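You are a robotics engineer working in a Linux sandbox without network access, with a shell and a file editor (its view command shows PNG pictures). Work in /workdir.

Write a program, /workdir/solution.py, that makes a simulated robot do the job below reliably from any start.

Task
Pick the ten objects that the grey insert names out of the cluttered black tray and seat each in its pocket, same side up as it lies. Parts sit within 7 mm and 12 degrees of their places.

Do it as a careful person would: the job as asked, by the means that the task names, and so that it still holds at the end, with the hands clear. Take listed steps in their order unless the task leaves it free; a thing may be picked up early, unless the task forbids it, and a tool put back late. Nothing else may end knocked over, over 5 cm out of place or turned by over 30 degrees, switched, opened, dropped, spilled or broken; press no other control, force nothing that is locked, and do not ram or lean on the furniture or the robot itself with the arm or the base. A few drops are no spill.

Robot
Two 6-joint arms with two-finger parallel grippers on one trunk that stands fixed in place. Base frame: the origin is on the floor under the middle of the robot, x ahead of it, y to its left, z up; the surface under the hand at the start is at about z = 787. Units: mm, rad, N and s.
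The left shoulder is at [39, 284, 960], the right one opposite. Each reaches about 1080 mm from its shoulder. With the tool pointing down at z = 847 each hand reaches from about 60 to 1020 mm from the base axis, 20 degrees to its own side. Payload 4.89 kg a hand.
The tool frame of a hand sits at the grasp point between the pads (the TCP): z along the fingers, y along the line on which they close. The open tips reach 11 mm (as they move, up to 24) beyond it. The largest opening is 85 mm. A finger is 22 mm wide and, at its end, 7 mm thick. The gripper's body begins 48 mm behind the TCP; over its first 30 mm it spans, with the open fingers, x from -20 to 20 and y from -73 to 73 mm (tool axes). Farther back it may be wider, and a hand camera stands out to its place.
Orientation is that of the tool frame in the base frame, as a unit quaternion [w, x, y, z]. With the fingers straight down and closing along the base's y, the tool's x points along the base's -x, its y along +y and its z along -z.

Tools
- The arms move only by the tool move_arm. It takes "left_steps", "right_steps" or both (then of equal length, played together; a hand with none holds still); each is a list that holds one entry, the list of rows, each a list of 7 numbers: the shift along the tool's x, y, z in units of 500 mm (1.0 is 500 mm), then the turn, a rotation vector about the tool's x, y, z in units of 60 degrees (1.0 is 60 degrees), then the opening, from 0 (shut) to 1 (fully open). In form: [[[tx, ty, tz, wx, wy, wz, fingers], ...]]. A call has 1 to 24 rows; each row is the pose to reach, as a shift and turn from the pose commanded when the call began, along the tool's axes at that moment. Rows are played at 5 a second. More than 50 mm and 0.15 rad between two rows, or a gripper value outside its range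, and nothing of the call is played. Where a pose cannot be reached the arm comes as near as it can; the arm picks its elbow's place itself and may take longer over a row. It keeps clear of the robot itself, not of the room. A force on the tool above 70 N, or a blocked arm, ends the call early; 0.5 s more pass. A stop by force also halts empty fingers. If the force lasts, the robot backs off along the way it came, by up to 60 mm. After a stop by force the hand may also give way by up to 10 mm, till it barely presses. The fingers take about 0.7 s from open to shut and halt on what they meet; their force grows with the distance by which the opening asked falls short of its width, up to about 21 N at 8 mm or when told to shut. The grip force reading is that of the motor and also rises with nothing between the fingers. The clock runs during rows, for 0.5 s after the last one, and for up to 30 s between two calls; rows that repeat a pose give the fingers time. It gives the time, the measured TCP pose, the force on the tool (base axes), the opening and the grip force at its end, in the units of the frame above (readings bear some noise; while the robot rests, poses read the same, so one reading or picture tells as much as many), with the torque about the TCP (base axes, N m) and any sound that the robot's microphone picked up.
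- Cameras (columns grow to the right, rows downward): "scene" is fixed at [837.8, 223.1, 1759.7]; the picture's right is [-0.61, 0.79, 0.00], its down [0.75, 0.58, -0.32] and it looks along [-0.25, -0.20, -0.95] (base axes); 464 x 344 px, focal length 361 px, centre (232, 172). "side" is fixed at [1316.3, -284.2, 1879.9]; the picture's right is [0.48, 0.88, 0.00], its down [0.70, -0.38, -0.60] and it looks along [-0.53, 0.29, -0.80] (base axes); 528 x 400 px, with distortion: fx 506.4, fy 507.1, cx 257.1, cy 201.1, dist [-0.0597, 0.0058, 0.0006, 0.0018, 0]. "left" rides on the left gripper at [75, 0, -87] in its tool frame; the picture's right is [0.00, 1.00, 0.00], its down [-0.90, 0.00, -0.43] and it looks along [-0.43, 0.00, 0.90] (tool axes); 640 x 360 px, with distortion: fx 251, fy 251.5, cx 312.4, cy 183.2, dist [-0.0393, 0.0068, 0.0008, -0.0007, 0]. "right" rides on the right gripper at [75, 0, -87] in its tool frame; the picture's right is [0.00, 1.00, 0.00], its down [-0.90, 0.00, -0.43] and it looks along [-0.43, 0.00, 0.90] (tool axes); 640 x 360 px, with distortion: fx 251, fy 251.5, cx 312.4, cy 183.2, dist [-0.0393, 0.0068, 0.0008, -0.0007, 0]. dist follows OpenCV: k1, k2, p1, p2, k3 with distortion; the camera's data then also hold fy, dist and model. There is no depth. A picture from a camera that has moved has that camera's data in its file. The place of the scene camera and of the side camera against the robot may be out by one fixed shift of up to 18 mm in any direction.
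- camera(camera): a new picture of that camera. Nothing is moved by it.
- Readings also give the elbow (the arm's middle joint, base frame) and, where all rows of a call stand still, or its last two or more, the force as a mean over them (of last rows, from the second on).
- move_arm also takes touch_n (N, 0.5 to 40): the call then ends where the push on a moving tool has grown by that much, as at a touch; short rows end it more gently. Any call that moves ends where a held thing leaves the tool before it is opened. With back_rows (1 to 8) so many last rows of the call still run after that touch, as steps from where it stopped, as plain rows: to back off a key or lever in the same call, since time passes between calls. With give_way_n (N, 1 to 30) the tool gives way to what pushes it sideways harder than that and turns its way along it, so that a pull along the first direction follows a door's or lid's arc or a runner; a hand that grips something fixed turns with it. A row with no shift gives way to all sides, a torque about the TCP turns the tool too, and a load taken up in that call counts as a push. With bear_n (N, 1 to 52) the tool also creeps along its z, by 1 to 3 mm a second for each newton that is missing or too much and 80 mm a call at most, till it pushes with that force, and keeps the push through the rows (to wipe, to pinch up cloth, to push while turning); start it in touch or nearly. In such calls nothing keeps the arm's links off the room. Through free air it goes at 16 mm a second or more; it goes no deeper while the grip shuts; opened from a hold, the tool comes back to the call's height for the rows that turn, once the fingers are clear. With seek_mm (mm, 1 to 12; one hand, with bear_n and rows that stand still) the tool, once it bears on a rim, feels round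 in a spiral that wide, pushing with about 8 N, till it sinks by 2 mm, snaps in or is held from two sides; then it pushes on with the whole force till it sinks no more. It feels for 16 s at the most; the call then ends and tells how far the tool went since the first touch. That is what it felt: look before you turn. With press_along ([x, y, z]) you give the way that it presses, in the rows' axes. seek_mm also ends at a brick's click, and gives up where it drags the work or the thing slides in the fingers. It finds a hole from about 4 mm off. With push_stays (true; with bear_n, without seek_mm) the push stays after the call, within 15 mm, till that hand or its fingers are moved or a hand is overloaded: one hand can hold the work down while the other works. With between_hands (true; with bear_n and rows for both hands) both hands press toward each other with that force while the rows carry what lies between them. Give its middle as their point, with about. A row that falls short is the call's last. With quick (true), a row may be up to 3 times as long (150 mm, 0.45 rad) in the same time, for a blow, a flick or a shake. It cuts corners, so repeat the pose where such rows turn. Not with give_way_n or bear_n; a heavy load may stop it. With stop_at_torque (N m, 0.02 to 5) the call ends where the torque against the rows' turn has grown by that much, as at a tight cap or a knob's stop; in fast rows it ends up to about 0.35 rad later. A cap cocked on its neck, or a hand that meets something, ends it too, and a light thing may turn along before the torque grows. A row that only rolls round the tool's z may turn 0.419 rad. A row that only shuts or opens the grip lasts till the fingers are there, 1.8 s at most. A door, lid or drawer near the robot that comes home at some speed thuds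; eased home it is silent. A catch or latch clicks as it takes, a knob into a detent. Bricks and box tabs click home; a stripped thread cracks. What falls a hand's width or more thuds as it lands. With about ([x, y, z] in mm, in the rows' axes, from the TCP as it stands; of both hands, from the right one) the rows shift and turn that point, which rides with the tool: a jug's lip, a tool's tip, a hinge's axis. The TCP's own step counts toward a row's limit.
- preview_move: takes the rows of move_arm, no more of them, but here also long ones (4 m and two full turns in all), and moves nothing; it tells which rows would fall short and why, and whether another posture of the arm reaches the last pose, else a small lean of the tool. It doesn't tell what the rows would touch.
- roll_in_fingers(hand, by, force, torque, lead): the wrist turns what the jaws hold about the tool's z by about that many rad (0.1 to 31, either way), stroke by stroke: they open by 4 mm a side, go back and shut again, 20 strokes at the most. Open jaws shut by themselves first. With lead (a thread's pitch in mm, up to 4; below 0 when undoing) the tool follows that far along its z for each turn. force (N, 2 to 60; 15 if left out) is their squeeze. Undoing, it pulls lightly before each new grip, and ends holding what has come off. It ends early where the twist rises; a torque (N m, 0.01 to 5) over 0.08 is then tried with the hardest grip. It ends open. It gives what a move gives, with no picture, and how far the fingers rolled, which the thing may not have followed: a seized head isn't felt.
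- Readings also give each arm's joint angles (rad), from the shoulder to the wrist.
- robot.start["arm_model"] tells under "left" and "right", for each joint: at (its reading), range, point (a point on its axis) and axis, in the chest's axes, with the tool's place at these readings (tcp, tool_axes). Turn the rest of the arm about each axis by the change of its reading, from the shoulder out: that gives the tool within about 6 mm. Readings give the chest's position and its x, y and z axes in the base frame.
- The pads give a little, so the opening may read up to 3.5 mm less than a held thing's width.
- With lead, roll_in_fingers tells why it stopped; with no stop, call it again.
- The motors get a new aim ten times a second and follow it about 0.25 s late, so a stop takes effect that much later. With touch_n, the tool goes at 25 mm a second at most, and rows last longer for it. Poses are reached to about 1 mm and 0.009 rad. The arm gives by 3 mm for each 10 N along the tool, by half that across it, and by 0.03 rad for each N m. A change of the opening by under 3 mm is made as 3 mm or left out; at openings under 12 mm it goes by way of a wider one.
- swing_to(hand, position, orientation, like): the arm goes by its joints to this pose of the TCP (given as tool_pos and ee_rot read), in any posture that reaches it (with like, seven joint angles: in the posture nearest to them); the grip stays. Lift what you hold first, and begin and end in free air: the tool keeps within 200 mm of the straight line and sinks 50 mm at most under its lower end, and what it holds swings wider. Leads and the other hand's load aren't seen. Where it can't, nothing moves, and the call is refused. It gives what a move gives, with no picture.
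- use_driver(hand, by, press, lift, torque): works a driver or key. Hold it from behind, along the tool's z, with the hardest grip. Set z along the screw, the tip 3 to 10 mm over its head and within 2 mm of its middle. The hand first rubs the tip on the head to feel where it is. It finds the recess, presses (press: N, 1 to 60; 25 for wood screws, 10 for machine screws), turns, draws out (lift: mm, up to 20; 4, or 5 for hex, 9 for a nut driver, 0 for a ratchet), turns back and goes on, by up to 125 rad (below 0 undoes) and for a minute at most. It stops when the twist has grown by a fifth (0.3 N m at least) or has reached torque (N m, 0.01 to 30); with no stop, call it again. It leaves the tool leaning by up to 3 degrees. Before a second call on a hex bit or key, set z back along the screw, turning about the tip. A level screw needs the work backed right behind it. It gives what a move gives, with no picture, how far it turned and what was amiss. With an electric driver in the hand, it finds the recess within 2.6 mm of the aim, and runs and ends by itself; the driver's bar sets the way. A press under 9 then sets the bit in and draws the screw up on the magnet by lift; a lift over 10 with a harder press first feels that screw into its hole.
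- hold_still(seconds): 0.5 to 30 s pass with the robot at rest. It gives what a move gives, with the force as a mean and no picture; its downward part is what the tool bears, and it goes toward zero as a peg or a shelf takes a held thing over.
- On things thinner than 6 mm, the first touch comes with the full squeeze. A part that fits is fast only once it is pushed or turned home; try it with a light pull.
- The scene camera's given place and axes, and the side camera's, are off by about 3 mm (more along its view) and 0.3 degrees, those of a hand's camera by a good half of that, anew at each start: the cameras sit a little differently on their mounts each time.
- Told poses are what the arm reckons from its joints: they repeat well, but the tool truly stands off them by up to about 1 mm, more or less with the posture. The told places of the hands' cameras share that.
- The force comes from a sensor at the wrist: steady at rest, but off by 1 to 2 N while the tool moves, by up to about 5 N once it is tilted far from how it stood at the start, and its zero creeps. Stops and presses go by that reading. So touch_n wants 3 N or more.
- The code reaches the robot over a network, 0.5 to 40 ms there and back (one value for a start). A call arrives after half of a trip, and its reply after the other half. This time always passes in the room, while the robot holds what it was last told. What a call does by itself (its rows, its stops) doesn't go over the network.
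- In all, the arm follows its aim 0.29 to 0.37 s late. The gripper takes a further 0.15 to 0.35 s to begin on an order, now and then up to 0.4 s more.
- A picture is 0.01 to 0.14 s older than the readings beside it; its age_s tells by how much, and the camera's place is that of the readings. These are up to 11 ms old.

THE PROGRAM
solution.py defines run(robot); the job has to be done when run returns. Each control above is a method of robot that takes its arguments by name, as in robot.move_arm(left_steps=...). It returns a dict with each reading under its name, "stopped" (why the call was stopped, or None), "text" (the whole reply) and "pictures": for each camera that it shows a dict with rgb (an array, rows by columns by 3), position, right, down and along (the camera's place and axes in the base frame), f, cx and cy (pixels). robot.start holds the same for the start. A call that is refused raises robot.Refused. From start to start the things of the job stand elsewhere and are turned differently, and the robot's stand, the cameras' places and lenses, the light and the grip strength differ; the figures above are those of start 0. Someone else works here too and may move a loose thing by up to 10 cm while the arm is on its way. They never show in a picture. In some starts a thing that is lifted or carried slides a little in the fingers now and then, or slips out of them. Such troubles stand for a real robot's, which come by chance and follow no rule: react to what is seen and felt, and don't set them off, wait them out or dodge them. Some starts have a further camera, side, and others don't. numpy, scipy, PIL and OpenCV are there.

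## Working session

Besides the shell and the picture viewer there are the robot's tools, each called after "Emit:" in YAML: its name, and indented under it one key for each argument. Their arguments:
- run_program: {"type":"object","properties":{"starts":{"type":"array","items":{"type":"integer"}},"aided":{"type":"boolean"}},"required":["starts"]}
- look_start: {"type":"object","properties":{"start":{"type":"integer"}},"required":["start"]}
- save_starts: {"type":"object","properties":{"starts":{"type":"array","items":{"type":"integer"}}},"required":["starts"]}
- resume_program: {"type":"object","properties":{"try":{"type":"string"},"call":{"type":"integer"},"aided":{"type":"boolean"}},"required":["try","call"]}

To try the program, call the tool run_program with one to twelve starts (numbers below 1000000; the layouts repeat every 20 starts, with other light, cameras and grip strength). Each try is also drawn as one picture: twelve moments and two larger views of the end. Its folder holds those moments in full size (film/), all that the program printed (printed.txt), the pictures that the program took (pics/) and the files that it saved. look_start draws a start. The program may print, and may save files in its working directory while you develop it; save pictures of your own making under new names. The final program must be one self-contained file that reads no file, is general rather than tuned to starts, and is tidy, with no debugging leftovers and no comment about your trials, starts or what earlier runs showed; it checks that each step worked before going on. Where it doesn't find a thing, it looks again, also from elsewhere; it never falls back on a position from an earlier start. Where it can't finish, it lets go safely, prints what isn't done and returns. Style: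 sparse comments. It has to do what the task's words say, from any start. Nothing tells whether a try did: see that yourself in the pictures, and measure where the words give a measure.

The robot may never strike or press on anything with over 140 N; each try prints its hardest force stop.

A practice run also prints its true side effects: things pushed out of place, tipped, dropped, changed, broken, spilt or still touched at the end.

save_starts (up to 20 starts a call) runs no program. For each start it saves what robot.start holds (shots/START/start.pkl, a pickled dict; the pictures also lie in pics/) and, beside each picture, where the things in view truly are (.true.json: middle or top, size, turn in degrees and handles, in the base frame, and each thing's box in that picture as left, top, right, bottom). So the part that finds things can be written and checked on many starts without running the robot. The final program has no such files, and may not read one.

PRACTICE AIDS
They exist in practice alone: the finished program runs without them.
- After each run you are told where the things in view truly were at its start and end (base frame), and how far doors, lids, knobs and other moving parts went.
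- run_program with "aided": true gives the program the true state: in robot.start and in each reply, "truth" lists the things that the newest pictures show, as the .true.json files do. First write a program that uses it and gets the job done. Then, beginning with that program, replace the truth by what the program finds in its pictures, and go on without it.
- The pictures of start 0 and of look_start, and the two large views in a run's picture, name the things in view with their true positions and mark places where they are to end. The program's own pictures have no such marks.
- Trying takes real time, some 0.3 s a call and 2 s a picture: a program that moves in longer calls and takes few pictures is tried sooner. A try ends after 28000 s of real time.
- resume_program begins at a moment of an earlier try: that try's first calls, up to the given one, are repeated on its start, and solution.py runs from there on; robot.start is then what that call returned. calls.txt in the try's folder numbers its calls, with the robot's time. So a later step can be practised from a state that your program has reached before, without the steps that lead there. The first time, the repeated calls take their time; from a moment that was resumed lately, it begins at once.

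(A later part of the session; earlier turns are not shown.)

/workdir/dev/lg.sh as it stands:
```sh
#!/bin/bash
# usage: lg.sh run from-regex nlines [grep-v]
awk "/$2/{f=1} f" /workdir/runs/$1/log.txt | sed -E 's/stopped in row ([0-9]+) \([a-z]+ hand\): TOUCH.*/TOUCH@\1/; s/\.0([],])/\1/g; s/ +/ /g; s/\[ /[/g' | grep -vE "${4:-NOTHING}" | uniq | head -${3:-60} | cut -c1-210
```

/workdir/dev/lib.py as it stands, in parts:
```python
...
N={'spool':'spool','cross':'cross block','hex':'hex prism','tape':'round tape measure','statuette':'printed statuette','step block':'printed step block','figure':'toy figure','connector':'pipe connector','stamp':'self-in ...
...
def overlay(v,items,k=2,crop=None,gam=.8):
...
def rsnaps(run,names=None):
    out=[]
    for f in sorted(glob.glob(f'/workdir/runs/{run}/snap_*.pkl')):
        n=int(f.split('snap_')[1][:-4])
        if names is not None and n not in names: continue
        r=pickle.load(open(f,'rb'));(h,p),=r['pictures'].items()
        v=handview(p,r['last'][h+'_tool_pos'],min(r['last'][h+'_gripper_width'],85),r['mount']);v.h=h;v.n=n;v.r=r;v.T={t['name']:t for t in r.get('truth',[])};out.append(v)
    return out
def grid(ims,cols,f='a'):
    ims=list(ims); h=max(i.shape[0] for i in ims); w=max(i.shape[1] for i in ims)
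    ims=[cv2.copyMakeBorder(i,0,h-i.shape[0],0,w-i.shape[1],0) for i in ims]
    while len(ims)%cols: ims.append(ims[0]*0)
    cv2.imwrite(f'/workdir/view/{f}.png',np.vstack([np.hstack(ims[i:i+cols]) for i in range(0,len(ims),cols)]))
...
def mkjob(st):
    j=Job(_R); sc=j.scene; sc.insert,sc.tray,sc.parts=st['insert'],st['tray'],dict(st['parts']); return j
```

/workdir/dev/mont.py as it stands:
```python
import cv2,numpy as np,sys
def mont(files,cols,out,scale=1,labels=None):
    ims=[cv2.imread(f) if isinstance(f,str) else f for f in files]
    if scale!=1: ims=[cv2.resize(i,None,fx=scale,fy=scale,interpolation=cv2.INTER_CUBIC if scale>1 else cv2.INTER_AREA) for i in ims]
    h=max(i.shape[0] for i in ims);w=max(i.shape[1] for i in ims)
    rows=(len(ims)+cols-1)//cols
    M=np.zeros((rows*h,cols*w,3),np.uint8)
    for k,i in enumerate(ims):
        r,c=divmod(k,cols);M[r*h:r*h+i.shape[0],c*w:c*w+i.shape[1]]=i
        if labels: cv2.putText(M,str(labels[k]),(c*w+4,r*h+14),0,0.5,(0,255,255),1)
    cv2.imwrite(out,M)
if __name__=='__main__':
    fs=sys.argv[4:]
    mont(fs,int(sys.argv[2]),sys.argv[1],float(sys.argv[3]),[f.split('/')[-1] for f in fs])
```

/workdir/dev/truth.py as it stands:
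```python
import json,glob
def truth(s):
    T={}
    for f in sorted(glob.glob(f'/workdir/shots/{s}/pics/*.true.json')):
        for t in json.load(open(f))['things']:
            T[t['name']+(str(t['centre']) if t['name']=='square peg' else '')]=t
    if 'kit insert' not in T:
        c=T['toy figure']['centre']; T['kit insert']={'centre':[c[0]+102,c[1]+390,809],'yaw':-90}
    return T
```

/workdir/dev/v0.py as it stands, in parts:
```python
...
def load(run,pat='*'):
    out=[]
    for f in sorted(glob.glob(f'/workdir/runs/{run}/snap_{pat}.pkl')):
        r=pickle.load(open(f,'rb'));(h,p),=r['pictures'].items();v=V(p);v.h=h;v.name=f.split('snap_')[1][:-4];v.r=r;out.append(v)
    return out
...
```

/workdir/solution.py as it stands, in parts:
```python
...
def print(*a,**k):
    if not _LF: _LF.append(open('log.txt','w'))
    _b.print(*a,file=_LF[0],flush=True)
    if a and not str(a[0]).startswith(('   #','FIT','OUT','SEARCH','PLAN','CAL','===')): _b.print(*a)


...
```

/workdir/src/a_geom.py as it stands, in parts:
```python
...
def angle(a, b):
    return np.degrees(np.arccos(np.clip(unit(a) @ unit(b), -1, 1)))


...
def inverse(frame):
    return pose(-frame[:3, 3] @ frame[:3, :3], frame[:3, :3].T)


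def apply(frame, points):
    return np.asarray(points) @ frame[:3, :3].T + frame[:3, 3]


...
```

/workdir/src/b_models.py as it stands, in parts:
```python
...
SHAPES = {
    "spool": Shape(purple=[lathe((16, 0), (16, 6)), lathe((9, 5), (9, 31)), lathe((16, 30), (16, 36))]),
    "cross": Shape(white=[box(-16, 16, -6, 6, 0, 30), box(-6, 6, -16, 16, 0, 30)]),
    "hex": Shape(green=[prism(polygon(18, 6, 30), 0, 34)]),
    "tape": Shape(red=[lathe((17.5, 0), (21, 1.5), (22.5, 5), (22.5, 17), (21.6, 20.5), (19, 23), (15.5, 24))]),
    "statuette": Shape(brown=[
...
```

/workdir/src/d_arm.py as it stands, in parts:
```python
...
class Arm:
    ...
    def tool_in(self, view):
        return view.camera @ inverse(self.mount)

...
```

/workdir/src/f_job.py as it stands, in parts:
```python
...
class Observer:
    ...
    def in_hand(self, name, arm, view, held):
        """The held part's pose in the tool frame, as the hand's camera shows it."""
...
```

Emit:
run_program:
  starts: [103,105,200,201,202,204,207,211]
  aided: true

```text
start 103: the program ran to its end; ended at 470 s after 215 calls; force stops 0; side effects: none; picture: runs/017_start103/film.png
truly, at the start (base frame, mm): toy figure middle [588.0, -219.0, 824.0], turned -93.0 degrees; printed step block middle [567.0, -300.0, 840.0], turned -94.0 degrees; wall hook pack middle [690.0, -306.0, 821.0], turned -119.0 degrees; pipe connector middle [687.0, -375.0, 828.0], turned -90.0 degrees; self-inking stamp middle [561.0, -351.0, 821.0], turned 89.0 degrees; round tape measure middle [638.0, -264.0, 815.0], turned -90.0 degrees; hex prism middle [567.0, -69.0, 820.0], turned 0.0 degrees; spool middle [567.0, -132.0, 821.0], turned -90.0 degrees; cross block middle [526.0, -100.0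, 818.0], turned -90.0 degrees; printed statuette middle [753.0, -61.0, 846.0], turned -90.0 degrees; stamp grip middle [576.0, -351.0, 820.0], slid to -0.0 (shut 0.0, open 11.0); kit insert middle [690.0, 170.0, 809.0], turned -90.0 degrees; square peg middle [430.0, 302.0, 822.0], turned -78.0 degrees; square peg middle [355.0, 306.0, 822.0], turned -84.0 degrees; teether pack middle [783.0, -684.0, 835.0], turned -68.0 degrees; printed ramp middle [838.0, -582.0, 815.0], turned -87.0 degrees
truly, at the end (base frame, mm): toy figure middle [578.0, 99.0, 827.0], turned -90.0 degrees; printed step block middle [560.0, 211.0, 843.0], turned -90.0 degrees; wall hook pack middle [727.0, 259.0, 824.0], turned -90.0 degrees; pipe connector middle [579.0, 282.0, 831.0], turned -91.0 degrees; self-inking stamp middle [720.0, 74.0, 824.0], turned 90.0 degrees; round tape measure middle [695.0, 162.0, 818.0], turned -91.0 degrees; hex prism middle [770.0, 162.0, 823.0], turned 30.0 degrees; spool middle [840.0, 262.0, 824.0], turned -87.0 degrees; cross block middle [840.0, 180.0, 821.0], turned -90.0 degrees; printed statuette middle [841.0, 72.0, 849.0], turned -90.0 degrees; trial card middle [450.0, 600.0, 788.0], turned -86.0 degrees; trial card middle [350.0, 600.0, 788.0], turned -93.0 degrees; aluminium sample tile middle [566.0, 537.0, 791.0], turned -89.0 degrees; felt sample tile middle [562.0, 459.0, 791.0], turned -84.0 degrees; acrylic sample tile middle [570.0, 615.0, 791.0], turned -94.0 degrees; square peg middle [355.0, 306.0, 822.0], turned -84.0 degrees
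truly, parts that move: stamp grip slides from 0 (shut) to 11 (open) mm: -0 at the start, -0 to -0 on the way, -0 at the end
spool: it does not go in
statuette: stopped in row 6 (left hand): the held thing left the tool; the commanded pose is now the measured one
All ten parts are seated.
real 548s calls 215

start 105: the program ran to its end; ended at 412 s after 185 calls; force stops 0; side effects: none; picture: runs/017_start105/film.png
truly, at the start (base frame, mm): toy figure middle [795.0, -23.0, 824.0], turned -92.0 degrees; printed step block middle [774.0, -104.0, 840.0], turned -93.0 degrees; wall hook pack middle [898.0, -109.0, 821.0], turned -118.0 degrees; pipe connector middle [895.0, -177.0, 828.0], turned -90.0 degrees; self-inking stamp middle [769.0, -155.0, 821.0], turned 90.0 degrees; round tape measure middle [845.0, -67.0, 815.0], turned -89.0 degrees; hex prism middle [771.0, 127.0, 820.0], turned 1.0 degrees; spool middle [772.0, 64.0, 821.0], turned -89.0 degrees; cross block middle [731.0, 96.0, 818.0], turned -89.0 degrees; printed statuette middle [957.0, 137.0, 846.0], turned -89.0 degrees; stamp grip middle [783.0, -155.0, 820.0], slid to -0.0 (shut 0.0, open 11.0); square peg middle [555.0, 506.0, 822.0], turned -84.0 degrees; square peg middle [480.0, 510.0, 822.0], turned -90.0 degrees; square peg middle [630.0, 502.0, 822.0], turned -78.0 degrees
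truly, at the end (base frame, mm): toy figure middle [777.0, 297.0, 827.0], turned -90.0 degrees; printed step block middle [759.0, 410.0, 843.0], turned -90.0 degrees; wall hook pack middle [926.0, 459.0, 824.0], turned -90.0 degrees; pipe connector middle [780.0, 480.0, 831.0], turned -90.0 degrees; self-inking stamp middle [919.0, 272.0, 824.0], turned 90.0 degrees; round tape measure middle [894.0, 362.0, 818.0], turned -81.0 degrees; hex prism middle [970.0, 361.0, 823.0], turned 30.0 degrees; spool middle [1040.0, 461.0, 824.0], turned -89.0 degrees; cross block middle [1041.0, 380.0, 821.0], turned -90.0 degrees; printed statuette middle [1039.0, 271.0, 849.0], turned -90.0 degrees; square peg middle [480.0, 510.0, 822.0], turned -90.0 degrees; square peg middle [555.0, 506.0, 822.0], turned -84.0 degrees; square peg middle [630.0, 502.0, 822.0], turned -78.0 degrees; trial card middle [550.0, 800.0, 788.0], turned -93.0 degrees
truly, parts that move: stamp grip slides from 0 (shut) to 11 (open) mm: -0 at the start, -0 to -0 on the way, -0 at the end
figure: it slipped out of the fingers
All ten parts are seated.
real 497s calls 185

start 200: the program ran to its end; ended at 371 s after 172 calls; force stops 0; side effects: none; picture: runs/017_start200/film.png
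truly, at the start (base frame, mm): toy figure middle [688.0, -70.0, 824.0], turned -93.0 degrees; printed step block middle [667.0, -150.0, 840.0], turned -94.0 degrees; wall hook pack middle [790.0, -156.0, 821.0], turned -119.0 degrees; pipe connector middle [787.0, -225.0, 828.0], turned -90.0 degrees; self-inking stamp middle [661.0, -201.0, 821.0], turned 89.0 degrees; round tape measure middle [738.0, -114.0, 815.0], turned -90.0 degrees; hex prism middle [667.0, 81.0, 820.0], turned 0.0 degrees; spool middle [667.0, 18.0, 821.0], turned -90.0 degrees; cross block middle [626.0, 50.0, 818.0], turned -90.0 degrees; printed statuette middle [853.0, 89.0, 846.0], turned -90.0 degrees; stamp grip middle [675.0, -202.0, 820.0], slid to -0.0 (shut 0.0, open 11.0); square peg middle [530.0, 452.0, 822.0], turned -78.0 degrees; square peg middle [455.0, 456.0, 822.0], turned -84.0 degrees; picking tray middle [819.0, -64.0, 831.0], turned -90.0 degrees; printed ramp middle [938.0, -432.0, 815.0], turned -87.0 degrees; teether pack middle [882.0, -535.0, 835.0], turned -68.0 degrees
truly, at the end (base frame, mm): toy figure middle [678.0, 248.0, 827.0], turned -90.0 degrees; printed step block middle [660.0, 360.0, 843.0], turned -89.0 degrees; wall hook pack middle [826.0, 407.0, 824.0], turned -90.0 degrees; pipe connector middle [677.0, 430.0, 831.0], turned -89.0 degrees; self-inking stamp middle [819.0, 222.0, 824.0], turned 90.0 degrees; round tape measure middle [795.0, 311.0, 818.0], turned -91.0 degrees; hex prism middle [870.0, 312.0, 823.0], turned -30.0 degrees; spool middle [940.0, 412.0, 824.0], turned -82.0 degrees; cross block middle [940.0, 330.0, 821.0], turned -90.0 degrees; printed statuette middle [939.0, 221.0, 849.0], turned -89.0 degrees; square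 peg middle [380.0, 460.0, 822.0], turned -90.0 degrees; square peg middle [455.0, 456.0, 822.0], turned -84.0 degrees; square peg middle [530.0, 452.0, 822.0], turned -78.0 degrees; trial card middle [550.0, 750.0, 788.0], turned -86.0 degrees; felt sample tile middle [662.0, 609.0, 791.0], turned -84.0 degrees; aluminium sample tile middle [666.0, 687.0, 791.0], turned -89.0 degrees
truly, parts that move: stamp grip slides from 0 (shut) to 11 (open) mm: -0 at the start, -0 to -0 on the way, -0 at the end
stamp: the fingers did not get round it
All ten parts are seated.
real 423s calls 172

start 201: the program ran to its end; ended at 411 s after 191 calls; force stops 0; side effects: none; picture: runs/017_start201/film.png
truly, at the start (base frame, mm): toy figure middle [738.0, -120.0, 824.0], turned -93.0 degrees; printed step block middle [717.0, -200.0, 840.0], turned -94.0 degrees; wall hook pack middle [840.0, -206.0, 821.0], turned -119.0 degrees; pipe connector middle [837.0, -275.0, 828.0], turned -90.0 degrees; self-inking stamp middle [711.0, -251.0, 821.0], turned 89.0 degrees; round tape measure middle [788.0, -164.0, 815.0], turned -90.0 degrees; hex prism middle [717.0, 31.0, 820.0], turned 0.0 degrees; spool middle [717.0, -32.0, 821.0], turned -90.0 degrees; cross block middle [676.0, 0.0, 818.0], turned -90.0 degrees; printed statuette middle [903.0, 39.0, 846.0], turned -90.0 degrees; square peg middle [580.0, 402.0, 822.0], turned -78.0 degrees; square peg middle [505.0, 406.0, 822.0], turned -84.0 degrees; stamp grip middle [725.0, -252.0, 820.0], slid to -0.0 (shut 0.0, open 11.0); square peg middle [430.0, 410.0, 822.0], turned -90.0 degrees; kit insert middle [840.0, 270.0, 809.0], turned -90.0 degrees; dish brush middle [851.0, -53.0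, 841.0], turned -71.0 degrees
truly, at the end (base frame, mm): toy figure middle [728.0, 199.0, 827.0], turned -90.0 degrees; printed step block middle [711.0, 310.0, 843.0], turned -90.0 degrees; wall hook pack middle [876.0, 358.0, 824.0], turned -90.0 degrees; pipe connector middle [729.0, 380.0, 831.0], turned -91.0 degrees; self-inking stamp middle [869.0, 172.0, 824.0], turned 89.0 degrees; round tape measure middle [846.0, 261.0, 818.0], turned -81.0 degrees; hex prism middle [920.0, 262.0, 823.0], turned -30.0 degrees; spool middle [990.0, 361.0, 824.0], turned -81.0 degrees; cross block middle [991.0, 280.0, 821.0], turned -90.0 degrees; printed statuette middle [989.0, 171.0, 849.0], turned -90.0 degrees; square peg middle [430.0, 410.0, 822.0], turned -90.0 degrees; square peg middle [505.0, 406.0, 822.0], turned -84.0 degrees; square peg middle [580.0, 402.0, 822.0], turned -78.0 degrees; trial card middle [500.0, 700.0, 788.0], turned -93.0 degrees; trial card middle [600.0, 700.0, 788.0], turned -86.0 degrees
truly, parts that move: stamp grip slides from 0 (shut) to 11 (open) mm: -0 at the start, -0 to -0 on the way, -0 at the end
stamp: the fingers did not get round it
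All ten parts are seated.
real 457s calls 191

start 202: the program ran to its end; ended at 534 s after 247 calls; force stops 0; side effects: none; picture: runs/017_start202/film.png
truly, at the start (base frame, mm): toy figure middle [788.0, -120.0, 824.0], turned -93.0 degrees; printed step block middle [767.0, -200.0, 840.0], turned -94.0 degrees; wall hook pack middle [890.0, -206.0, 821.0], turned -119.0 degrees; pipe connector middle [887.0, -275.0, 828.0], turned -90.0 degrees; self-inking stamp middle [761.0, -251.0, 821.0], turned 89.0 degrees; round tape measure middle [838.0, -164.0, 815.0], turned -90.0 degrees; hex prism middle [767.0, 31.0, 820.0], turned 0.0 degrees; spool middle [767.0, -32.0, 821.0], turned -90.0 degrees; cross block middle [726.0, 0.0, 818.0], turned -90.0 degrees; printed statuette middle [953.0, 39.0, 846.0], turned -90.0 degrees; square peg middle [555.0, 406.0, 822.0], turned -84.0 degrees; square peg middle [480.0, 410.0, 822.0], turned -90.0 degrees; square peg middle [630.0, 402.0, 822.0], turned -78.0 degrees; stamp grip middle [775.0, -252.0, 820.0], slid to -0.0 (shut 0.0, open 11.0)
truly, at the end (base frame, mm): toy figure middle [778.0, 197.0, 827.0], turned -90.0 degrees; printed step block middle [759.0, 310.0, 843.0], turned -90.0 degrees; wall hook pack middle [926.0, 358.0, 824.0], turned -90.0 degrees; pipe connector middle [778.0, 381.0, 831.0], turned -91.0 degrees; self-inking stamp middle [920.0, 171.0, 824.0], turned 90.0 degrees; round tape measure middle [894.0, 262.0, 818.0], turned -81.0 degrees; hex prism middle [970.0, 261.0, 823.0], turned -31.0 degrees; spool middle [1039.0, 361.0, 824.0], turned -98.0 degrees; cross block middle [1041.0, 280.0, 821.0], turned -90.0 degrees; printed statuette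 middle [1040.0, 172.0, 849.0], turned -88.0 degrees; square peg middle [480.0, 410.0, 822.0], turned -90.0 degrees; square peg middle [555.0, 406.0, 822.0], turned -84.0 degrees; trial card middle [550.0, 700.0, 788.0], turned -93.0 degrees; square peg middle [630.0, 402.0, 822.0], turned -78.0 degrees; trial card middle [650.0, 700.0, 788.0], turned -86.0 degrees
truly, parts that move: stamp grip slides from 0 (shut) to 11 (open) mm: -0 at the start, -0 to -0 on the way, -0 at the end
tape: the fingers did not get round it
hook pack: it is not where it seemed to be
connector: the fingers did not get round it
connector: stopped in row 3 (right hand): the held thing left the tool; the commanded pose is now the measured one
connector: stopped in row 15 (right hand): the held thing left the tool; the commanded pose is now the measured one
All ten parts are seated.
real 600s calls 247

start 204: the program ran to its end; ended at 437 s after 200 calls; force stops 0; side effects: none; picture: runs/017_start204/film.png
truly, at the start (base frame, mm): toy figure middle [738.0, -219.0, 824.0], turned -93.0 degrees; printed step block middle [717.0, -300.0, 840.0], turned -94.0 degrees; wall hook pack middle [840.0, -306.0, 821.0], turned -119.0 degrees; pipe connector middle [837.0, -375.0, 828.0], turned -90.0 degrees; self-inking stamp middle [711.0, -351.0, 821.0], turned 89.0 degrees; round tape measure middle [788.0, -264.0, 815.0], turned -90.0 degrees; hex prism middle [717.0, -69.0, 820.0], turned 0.0 degrees; spool middle [717.0, -132.0, 821.0], turned -90.0 degrees; cross block middle [676.0, -100.0, 818.0], turned -90.0 degrees; printed statuette middle [903.0, -61.0, 846.0], turned -90.0 degrees; stamp grip middle [726.0, -351.0, 820.0], slid to -0.0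 (shut 0.0, open 11.0); square peg middle [580.0, 302.0, 822.0], turned -78.0 degrees; square peg middle [505.0, 306.0, 822.0], turned -84.0 degrees; square peg middle [430.0, 310.0, 822.0], turned -90.0 degrees; kit insert middle [840.0, 170.0, 809.0], turned -90.0 degrees; picking tray middle [870.0, -214.0, 831.0], turned -90.0 degrees
truly, at the end (base frame, mm): toy figure middle [728.0, 98.0, 827.0], turned -90.0 degrees; printed step block middle [710.0, 211.0, 843.0], turned -89.0 degrees; wall hook pack middle [876.0, 258.0, 824.0], turned -90.0 degrees; pipe connector middle [728.0, 280.0, 831.0], turned -90.0 degrees; self-inking stamp middle [869.0, 71.0, 824.0], turned 90.0 degrees; round tape measure middle [844.0, 162.0, 818.0], turned -90.0 degrees; hex prism middle [921.0, 162.0, 823.0], turned -30.0 degrees; spool middle [990.0, 262.0, 824.0], turned -82.0 degrees; cross block middle [990.0, 180.0, 821.0], turned -90.0 degrees; printed statuette middle [989.0, 71.0, 849.0], turned -90.0 degrees; square peg middle [430.0, 310.0, 822.0], turned -90.0 degrees; trial card middle [600.0, 600.0, 788.0], turned -86.0 degrees; square peg middle [505.0, 306.0, 822.0], turned -84.0 degrees; square peg middle [580.0, 302.0, 822.0], turned -78.0 degrees
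truly, parts that move: stamp grip slides from 0 (shut) to 11 (open) mm: -0 at the start, -0 to -0 on the way, -0 at the end
tape: it slipped out of the fingers
All ten parts are seated.
real 518s calls 200

start 207: the program ran to its end; ended at 437 s after 195 calls; force stops 0; side effects: none; picture: runs/017_start207/film.png
truly, at the start (base frame, mm): toy figure middle [688.0, -219.0, 824.0], turned -93.0 degrees; printed step block middle [667.0, -300.0, 840.0], turned -94.0 degrees; wall hook pack middle [790.0, -306.0, 821.0], turned -119.0 degrees; pipe connector middle [787.0, -375.0, 828.0], turned -90.0 degrees; self-inking stamp middle [661.0, -351.0, 821.0], turned 89.0 degrees; round tape measure middle [738.0, -264.0, 815.0], turned -90.0 degrees; hex prism middle [667.0, -69.0, 820.0], turned 0.0 degrees; spool middle [667.0, -132.0, 821.0], turned -90.0 degrees; cross block middle [626.0, -100.0, 818.0], turned -90.0 degrees; printed statuette middle [853.0, -61.0, 846.0], turned -90.0 degrees; square peg middle [530.0, 302.0, 822.0], turned -78.0 degrees; square peg middle [455.0, 306.0, 822.0], turned -84.0 degrees; stamp grip middle [676.0, -351.0, 820.0], slid to -0.0 (shut 0.0, open 11.0); square peg middle [380.0, 310.0, 822.0], turned -90.0 degrees; kit insert middle [790.0, 170.0, 809.0], turned -90.0 degrees; dish brush middle [801.0, -153.0, 841.0], turned -71.0 degrees
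truly, at the end (base frame, mm): toy figure middle [677.0, 97.0, 827.0], turned -90.0 degrees; printed step block middle [660.0, 211.0, 843.0], turned -89.0 degrees; wall hook pack middle [826.0, 259.0, 824.0], turned -90.0 degrees; pipe connector middle [678.0, 281.0, 831.0], turned -90.0 degrees; self-inking stamp middle [820.0, 72.0, 824.0], turned 90.0 degrees; round tape measure middle [793.0, 162.0, 818.0], turned -45.0 degrees; hex prism middle [870.0, 162.0, 823.0], turned 30.0 degrees; spool middle [940.0, 262.0, 824.0], turned -90.0 degrees; cross block middle [940.0, 180.0, 821.0], turned -90.0 degrees; printed statuette middle [939.0, 71.0, 849.0], turned -90.0 degrees; trial card middle [450.0, 600.0, 788.0], turned -93.0 degrees; trial card middle [550.0, 600.0, 788.0], turned -86.0 degrees; square peg middle [380.0, 310.0, 822.0], turned -90.0 degrees; square peg middle [455.0, 306.0, 822.0], turned -84.0 degrees; square peg middle [530.0, 302.0, 822.0], turned -78.0 degrees; aluminium sample tile middle [666.0, 537.0, 791.0], turned -89.0 degrees
truly, parts that move: stamp grip slides from 0 (shut) to 11 (open) mm: -0 at the start, -0 to -0 on the way, -0 at the end
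cross: the fingers did not get round it
tape: the fingers did not get round it
hook pack: it is not where it seemed to be
All ten parts are seated.
real 498s calls 195

start 211: the program ran to its end; ended at 348 s after 162 calls; force stops 0; side effects: none; picture: runs/017_start211/film.png
truly, at the start (base frame, mm): toy figure middle [738.0, -70.0, 824.0], turned -93.0 degrees; printed step block middle [717.0, -150.0, 840.0], turned -94.0 degrees; wall hook pack middle [840.0, -156.0, 821.0], turned -119.0 degrees; pipe connector middle [837.0, -225.0, 828.0], turned -90.0 degrees; self-inking stamp middle [711.0, -201.0, 821.0], turned 89.0 degrees; round tape measure middle [788.0, -114.0, 815.0], turned -90.0 degrees; hex prism middle [717.0, 81.0, 820.0], turned 0.0 degrees; spool middle [717.0, 18.0, 821.0], turned -90.0 degrees; cross block middle [676.0, 50.0, 818.0], turned -90.0 degrees; printed statuette middle [903.0, 89.0, 846.0], turned -90.0 degrees; stamp grip middle [725.0, -202.0, 820.0], slid to -0.0 (shut 0.0, open 11.0); square peg middle [580.0, 452.0, 822.0], turned -78.0 degrees; square peg middle [505.0, 456.0, 822.0], turned -84.0 degrees; square peg middle [430.0, 460.0, 822.0], turned -90.0 degrees; kit insert middle [840.0, 320.0, 809.0], turned -90.0 degrees; picking tray middle [869.0, -64.0, 831.0], turned -90.0 degrees
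truly, at the end (base frame, mm): toy figure middle [728.0, 248.0, 827.0], turned -90.0 degrees; printed step block middle [710.0, 360.0, 843.0], turned -89.0 degrees; wall hook pack middle [876.0, 408.0, 824.0], turned -90.0 degrees; pipe connector middle [729.0, 430.0, 831.0], turned -90.0 degrees; self-inking stamp middle [870.0, 221.0, 824.0], turned 90.0 degrees; round tape measure middle [846.0, 311.0, 818.0], turned -82.0 degrees; hex prism middle [920.0, 311.0, 823.0], turned 30.0 degrees; spool middle [991.0, 412.0, 824.0], turned -90.0 degrees; cross block middle [989.0, 330.0, 821.0], turned -90.0 degrees; printed statuette middle [990.0, 222.0, 849.0], turned -90.0 degrees; square peg middle [430.0, 460.0, 822.0], turned -90.0 degrees; square peg middle [505.0, 456.0, 822.0], turned -84.0 degrees; square peg middle [580.0, 452.0, 822.0], turned -78.0 degrees; trial card middle [500.0, 750.0, 788.0], turned -93.0 degrees; trial card middle [600.0, 750.0, 788.0], turned -86.0 degrees
truly, parts that move: stamp grip slides from 0 (shut) to 11 (open) mm: -0 at the start, -0 to -0 on the way, -0 at the end
All ten parts are seated.
real 429s calls 162
```

```bash
cd /workdir && dev/lg.sh 017_start103 '=== spool' 42 'settle' | cut -c1-190; echo; dev/lg.sh 017_start200 '=== stamp' 12 | cut -c1-190; echo;  dev/lg.sh 017_start201 '=== stamp' 12 | cut -c1-190; echo; grep -h -A3 'hover' runs/017_*/log.txt | grep 'OUT insert' | awk '{print $3}' | sort | uniq -c | head -12 | tr '\n' ' '
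```

```text
=== spool call 17 real 55s
PLAN spool cost 0.0 left grip(0, 0, 30) tilt 0 yaw -15 op 47 side [0. 0. 0.] goal [840. 261.5 806. -0. -0. -0.1]
 #18 40s l travel<approach n7 [566.6, -131.7, 935.2] w47.2 g0.1 F[0.3, 0.4, 0.3] 
FIT approach spool v[19] s0.92 at [567. -132. 821.] [-0. -0. 0.] d[-0.1 -0.1 0. 0. -0. 0. ] TRUE [567, -132, 821] yaw -90.0 tilt 0 z [803, 839]
 #20 45s l feel<grasp n20 [567.4, -132.3, 844.8] w47.2 g0.0 F[0, 0.1, 0.5] 
 #21 46s l set_opening<grasp n3 [567.4, -132.3, 844.9] w31.5 g32.5 F[0, 0.1, 1] 
 #22 48s l transfer<seat n6 [567.4, -132.3, 946] w31.5 g33.2 F[-0.4, 0.1, 0] 
 #23 53s l hover<deliver n17 [841, 260.4, 897] w31.3 g32.6 F[-0.7, -0.1, -0.6] 
OUT insert s0.91 [689.6 169.9 819. -0. -0. -0.1]
FIT in_hand spool v[24] s0.59 at [836.9 261.6 873.9] [-1.3 -5. -0.1] d[-1.8 0.5 0.8 -1.5 -5. -0. ] TRUE [840, 261, 870] yaw -93.0 tilt 0 z [852, 888]
FIT in_hand spool v[24] s0.50 at [840.5 260.5 869.1] [0.4 1.4 -0. ] d[-0.2 -0. 3. 0.2 1.4 0. ] TRUE [840, 261, 870] yaw -93.0 tilt 0 z [852, 888]
FIT in_hand spool v[24] s0.55 at [842.2 260.1 867.2] [2.8 10.3 -0. ] d[5.2 -1.5 -3.7 -1.3 -4.2 0. ] TRUE [840, 261, 870] yaw -93.0 tilt 0 z [852, 888]
FIT in_hand spool v[24] s0.58 at [838. 261.2 873. ] [-2. -7.7 -0. ] d[-6.4 1.7 2.4 1.8 6.7 0.1] TRUE [840, 261, 870] yaw -93.0 tilt 0 z [852, 888]
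FIT in_hand spool v[24] s0.24 at [839.9 260.7 872.2] [7.6 27.9 -0. ] d[3.7 -1. 0.5 -0.3 -1.1 -0. ] TRUE [840, 261, 870] yaw -93.0 tilt 0 z [852, 888]
FIT in_hand spool v[24] s0.52 at [843.8 259.7 872.4] [-7.7 -29. -0.1] d[-0.5 0.1 1.6 0. 0. -0. ] TRUE [840, 261, 870] yaw -93.0 tilt 0 z [852, 888]
 #25 56s l feel<lower n12 [846.8, 259.6, 852.4] w31.3 g33.0 F[0.1, 0.1, 1.9] TOUCH@12
 #26 57s l lower<deliver n1 [846.6, 259.7, 863.7] w31.3 g32.8 F[-0.6, 0.2, -0.7] 
 #27 58s l feel<lower n5 [847, 260.1, 859.2] w31.3 g32.4 F[-0.7, 0.1, -0.5] TOUCH@4
 #28 59s l lower<deliver n1 [847.6, 259.9, 863.7] w31.3 g32.3 F[-2.9, 1.1, -1.1] 
 #29 61s l feel<lower n5 [844.4, 260.1, 852.4] w31.3 g33.4 F[0.4, 0.2, 1.6] TOUCH@5
 #30 62s l lower<deliver n1 [844.3, 260.2, 863.7] w31.3 g32.6 F[0, 0.2, -0.3] 
 #31 64s l feel<lower n5 [846.1, 262, 852.5] w31.3 g32.1 F[-0.4, -0.4, 1.6] TOUCH@5
 #32 64s l lower<deliver n1 [845.8, 262, 863.6] w31.3 g32.9 F[-0.7, 0.3, -0.7] 
 #33 66s l feel<lower n5 [845.8, 258.5, 852.5] w31.3 g32.8 F[-0.5, 0.4, 1.5] TOUCH@5
 #34 67s l lower<deliver n1 [845.5, 258.8, 863.4] w31.3 g32.8 F[-0.4, 0.2, -0.6] 
 #35 69s l hover<deliver n4 [846.4, 258.9, 896.9] w31.3 g33.2 F[-0.3, 0.3, -1] 
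OUT insert s0.89 [690. 169.8 819. -0. -0. -0.1]
FIT in_hand spool v[36] s0.64 at [840.2 260.8 874.6] [0.1 -1. -0.4] d[0.3 -0. 0.4 -0.1 -1.2 0. ] TRUE [843, 260, 870] yaw -94.0 tilt 6 z [850, 890]
FIT in_hand spool v[36] s0.64 at [840.7 260.6 873.9] [-0.2 -1.2 -0.4] d[1.5 -0.5 6.7 -0.4 -1.3 0. ] TRUE [843, 260, 870] yaw -94.0 tilt 6 z [850, 890]
FIT in_hand spool v[36] s0.55 at [839.3 261.2 874.6] [3.1 8.7 -0.4] d[2.7 -0.4 1.4 -1.1 -5.9 -0.2] TRUE [843, 260, 870] yaw -94.0 tilt 6 z [850, 890]
FIT in_hand spool v[36] s0.61 at [841. 260.5 873.9] [-0.8 -3.2 -0.4] d[-4.3 1.1 3.1 3. 11.1 0. ] TRUE [843, 260, 870] yaw -94.0 tilt 6 z [850, 890]
FIT in_hand spool v[36] s0.31 at [836.3 262. 878.2] [6.8 22.8 -0.4] d[0.8 0.1 2.6 -1.4 -6.3 -0.2] TRUE [843, 260, 870] yaw -94.0 tilt 6 z [850, 890]
FIT in_hand spool v[36] s0.58 at [847.3 258.8 873.6] [-7.4 -28.1 -0.5] d[3.2 -0.9 3.7 0.2 0.7 -0. ] TRUE [843, 260, 870] yaw -94.0 tilt 6 z [850, 890]
 #37 72s l feel<lower n12 [846.9, 259.9, 852.7] w31.3 g33.1 F[0.1, 0, 1.3] TOUCH@12
 #38 73s l lower<deliver n1 [846.8, 259.8, 862.3] w31.3 g32.7 F[0.2, 0.3, -0.3] 
 #39 74s l feel<lower n5 [848.1, 260.3, 852.7] w31.3 g32.8 F[-0.5, -0.1, 1.5] TOUCH@5
 #40 75s l lower<deliver n1 [848.8, 260.6, 862.7] w31.3 g33.2 F[-0.8, 0, -0.7] 
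 #41 77s l feel<lower n5 [845.2, 259.7, 852.6] w31.3 g33.0 F[0, 0.7, 2] TOUCH@5
 #42 78s l lower<deliver n1 [844.7, 259.5, 862.8] w31.3 g32.3 F[-0.6, 0.3, -0.1] 
 #43 80s l feel<lower n5 [847.1, 262.1, 852.6] w31.3 g32.9 F[-0.8, 0.6, 1.6] TOUCH@5
 #44 81s l lower<deliver n1 [846.9, 262.3, 863.2] w31.3 g32.5 F[-0.2, 0.4, -0.9] 
 #45 82s l feel<lower n5 [846.2, 258.2, 852.8] w31.3 g33.0 F[-0.5, 0.9, 1.9] TOUCH@5

=== stamp call 72 real 171s
PLAN stamp cost 2.4 left grip(7, 0, 29) tilt 8 yaw 0 op 68 side [0. 0. 0.] goal [822.2 222.2 806.3 -0. -0.1 0.1]
 #73 150s l travel<approach n15 [667.3, -201.6, 935.4] w68.0 g0.1 F[0.1, -0.7, 0.1] 
FIT approach stamp v[74] s0.88 at [667.6 -202. 821. ] [-0. 0. -0.9] d[0.2 -0.2 0. 0. 0. -1.2] TRUE [661, -201, 821] yaw 89.0 tilt 92 z [802, 840]
 #75 155s l feel<grasp n20 [668.7, -201.5, 855.2] w68.0 g0.1 F[-0.8, -1.5, 2.1] TOUCH@20
stamp: the fingers did not get round it
 #76 156s l travel<look n4 [668.9, -201.8, 935.1] w68.0 g0.2 F[0, -0.6, -0.9] 
 #77 158s l travel<look n6 [694.5, -150.7, 1016.3] w84.8 g0.0 F[-1.5, -0.1, -2] 
 #79 163s l park<use n19 [396.8, 538.8, 1118.1] w84.8 g0.1 F[-1, -1.7, -0.9] 
 #80 166s r travel<look n12 [700.7, -263, 1011.5] w85.2 g0.1 F[0.3, 0.4, 0.3] 
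SEARCH stamp v[78, 81] s0.84 [650.1 -175.3 803. 0. 0. -11.6] 0.6s TRUE [648, -175, 821] yaw 78.0 tilt 92 z [802, 840]
PLAN stamp cost 0.1 left grip(7, 0, 28) tilt 0 yaw -12 op 75 side [0. 0. 0.] goal [822.2 222.2 806.3 -0. -0.1 0.1]

=== stamp call 72 real 166s
 #73 152s l travel<look n11 [504.2, -23.2, 1020] w85.2 g0.1 F[-0.3, 0.1, -0.1] 
PLAN stamp cost 3.0 right grip(7, 0, 29) tilt 0 yaw -1 op 68 side [0. 0. 0.] goal [475.1 0. 787. 0. 0. 0. ]
 #75 156s l park<use n16 [397.9, 539.9, 1117.2] w85.2 g0.1 F[-0.6, -0.2, 0.2] 
 #76 160s r travel<approach n15 [720.4, -252.3, 934.6] w68.0 g0.2 F[-0.7, -0.7, 0.8] 
FIT approach stamp v[77] s0.90 at [717.3 -251.5 821. ] [0. 0. -0.9] d[-0.3 -0.1 0. 0. 0. -0.4] TRUE [711, -251, 821] yaw 89.0 tilt 92 z [802, 840]
 #78 164s r feel<grasp n19 [720.6, -251.7, 844.9] w68.0 g0.1 F[0.1, -1.2, 0.8] 
 #79 166s r set_opening<grasp n3 [720.7, -251.6, 845.1] w60.0 g28.9 F[0.2, -1.1, 0.7] 
 #80 168s r transfer<seat n6 [720.6, -251.1, 945.9] w60.0 g29.9 F[-0.2, -0.6, -0.1] 
 #81 172s r hover<deliver n16 [481.3, -1, 886.2] w60.0 g29.8 F[-0.6, -0.7, -0.5] 
FIT in_hand stamp v[82] s0.75 at [479.2 -1. 860.8] [0.1 -1. 0.4] d[1.7 0. -1.4 0. -1.1 0.1] TRUE [472, -1, 862] yaw 90.0 tilt 92 z [843, 881]
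 #83 176s r feel<lower n13 [482.2, -0.4, 830] w60.0 g30.3 F[0.2, -0.1, 1.3] TOUCH@13

      2 s0.72       2 s0.76       4 s0.77       2 s0.80       2 s0.81       6 s0.82       4 s0.83       6 s0.84       6 s0.85      14 s0.86      12 s0.87       8 s0.88 
```

```bash
cd /workdir/dev && cat > h1.py <<'E'
from lib import *
def cases(pat):
    for d in sorted(glob.glob('../runs/'+pat)):
        run=os.path.basename(d); seen=set()
        for l in pickle.load(open(d+'/fits.pkl','rb')):
            if l[0]=='in_hand' and l[2][0] not in seen:
                seen.add(l[2][0]); v,=rsnaps(run,l[2])
                if N[l[1]] in v.T: yield run,l[1],v,l[3],v.T[N[l[1]]]
def solve(n,v,g):
    job=mkjob(v.r['state']); a=job.arms[v.h=='right']; a.mount=v.r['mount']; job.link.readings=v.r['last']; T=a.tool_in(v)
    return T@job.eyes.in_hand(n,a,v,inverse(T)@g)
def ctr(n,F):
    p=apply(F,SHAPES[n].corners); return (p.min(0)+p.max(0))/2-(6.5,0,0)*np.array(n=='stamp')*0
if __name__=='__main__':
    R={}; ims=[]
    for run,n,v,g,t in cases(sys.argv[1]):
        F=solve(n,v,g); off=F[:3,0]*6.5*(n=='stamp'); e=ctr(n,F)-off-t['centre']; e0=ctr(n,g)-off-t['centre']
        R.setdefault(n,[]).append(f"{run[-3:]}:{np.hypot(*e0[:2]):.0f}>{np.hypot(*e[:2]):.0f}/{angle(F[:3,2],Z):.0f},{abs(t['tilt']-92*(n=='stamp'))}")
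        if np.hypot(*e[:2])>2.4 and len(ims)<8: ims.append(overlay(v,[(SHAPES[n],F)],k=2,crop=80))
    for n in R: print(n[:6],*R[n])
    if ims: grid(ims,4)
E
python h1.py '015_*'; python h1.py '017_*'
```

```text
spool 100:1>1/0,0 101:1>1/2,0 102:0>1/2,0 103:1>3/6,0 104:1>1/1,1 104:3>0/94,84 104:0>0/1,179 105:1>1/2,0 105:2>1/86,84 105:1>0/0,0 108:0>1/0,0 110:1>1/1,2
cross 100:1>1/1,0 101:0>1/0,0 102:0>0/1,0 103:1>1/1,0 104:2>1/1,1 105:1>0/1,0 105:1>1/1,1 108:1>0/1,0 110:0>0/1,0
statue 100:1>1/1,0 101:0>1/0,0 102:0>1/1,1 103:0>1/2,0 104:1>0/1,0 105:1>0/1,1 108:1>0/0,0 110:1>1/0,1
hex 100:1>1/1,1 101:1>0/0,0 102:1>1/0,1 103:1>1/0,0 104:1>0/0,0 105:1>1/1,1 108:1>1/1,0 110:0>1/0,0
step b 100:1>1/0,0 101:0>1/1,1 102:1>2/2,0 103:0>0/0,0 104:1>0/1,0 105:1>1/2,1 108:0>1/1,1 110:1>1/1,0
stamp 100:1>1/1,0 101:1>0/1,0 101:0>1/1,1 102:1>0/0,0 102:1>1/1,1 103:1>1/1,1 104:0>0/0,0 104:1>1/1,1 105:1>1/0,0 108:1>0/3,3 110:0>1/0,1
figure 100:1>1/1,1 101:1>1/0,0 102:2>0/1,0 103:0>0/0,0 104:1>1/1,0 105:1>0/1,1 108:1>1/1,0 110:1>1/0,0
tape 100:1>1/2,1 101:1>1/2,0 102:1>1/2,1 102:0>0/2,1 103:1>0/1,0 104:0>0/3,1 104:0>1/2,1 105:1>1/1,0 108:1>1/1,1 108:3>2/1,60 108:1>1/0,79 108:2>1/27,86 108:1>2/0,24 110:0>1/2,1
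connec 100:1>1/2,2 100:1>1/1,1 101:1>1/2,1 101:1>1/1,0 102:2>1/2,0 102:1>1/1,1 103:1>1/2,1 104:0>0/2,1 104:0>0/1,1 105:0>0/1,1 108:1>1/2,0 108:1>1/1,2 110:1>1/3,4 110:1>1/0,0
spool 103:0>3/5,0 103:3>3/1,6 103:3>3/1,6 103:0>3/6,0 105:0>0/1,0 200:1>0/0,0 201:2>0/2,0 202:1>1/1,0 204:2>1/2,0 207:0>0/0,0 211:0>1/1,1
cross 103:0>1/2,0 105:1>1/0,0 200:0>0/0,0 201:1>1/1,0 202:1>1/1,0 204:1>0/0,0 207:0>0/1,0 211:0>0/0,0
statue 103:1>1/1,0 105:0>1/1,0 200:0>1/0,0 201:0>1/0,0 202:1>1/2,0 204:1>0/1,0 207:1>1/0,0 211:0>0/1,1
hex 103:1>1/1,1 105:1>0/0,0 200:0>1/1,1 201:1>1/1,0 202:1>1/0,0 204:1>1/1,0 207:1>1/0,1 211:0>0/1,0
step b 103:1>0/0,0 105:1>1/0,0 200:1>1/1,0 201:0>1/1,0 202:1>2/2,0 204:1>1/1,1 207:1>1/1,0 211:1>1/1,0
stamp 103:1>1/0,0 105:1>1/1,0 105:1>0/3,3 200:0>0/1,0 201:1>1/1,0 201:0>1/1,0 202:0>1/4,3 202:1>1/2,2 204:1>1/7,6 204:2>0/1,1 207:2>0/0,0 211:0>0/0,0
figure 103:0>0/1,0 105:1>1/1,1 200:0>1/1,0 201:1>0/1,0 202:0>0/0,0 204:1>0/1,1 207:1>1/0,1 211:0>0/1,1
tape 103:1>1/0,0 105:1>1/0,1 200:1>0/0,1 201:0>0/1,0 202:1>1/2,0 202:1>1/1,0 204:1>1/3,0 204:0>0/2,1 207:2>1/1,0 211:0>0/0,0
connec 103:1>1/1,0 105:1>0/0,2 105:1>1/2,1 200:1>0/1,1 200:0>0/1,0 201:1>0/1,0 201:1>1/1,1 202:1>0/1,2 204:0>1/1,1 204:1>1/2,1 207:1>1/1,0 207:1>1/0,1 211:2>1/1,0 211:2>1/2,0
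```

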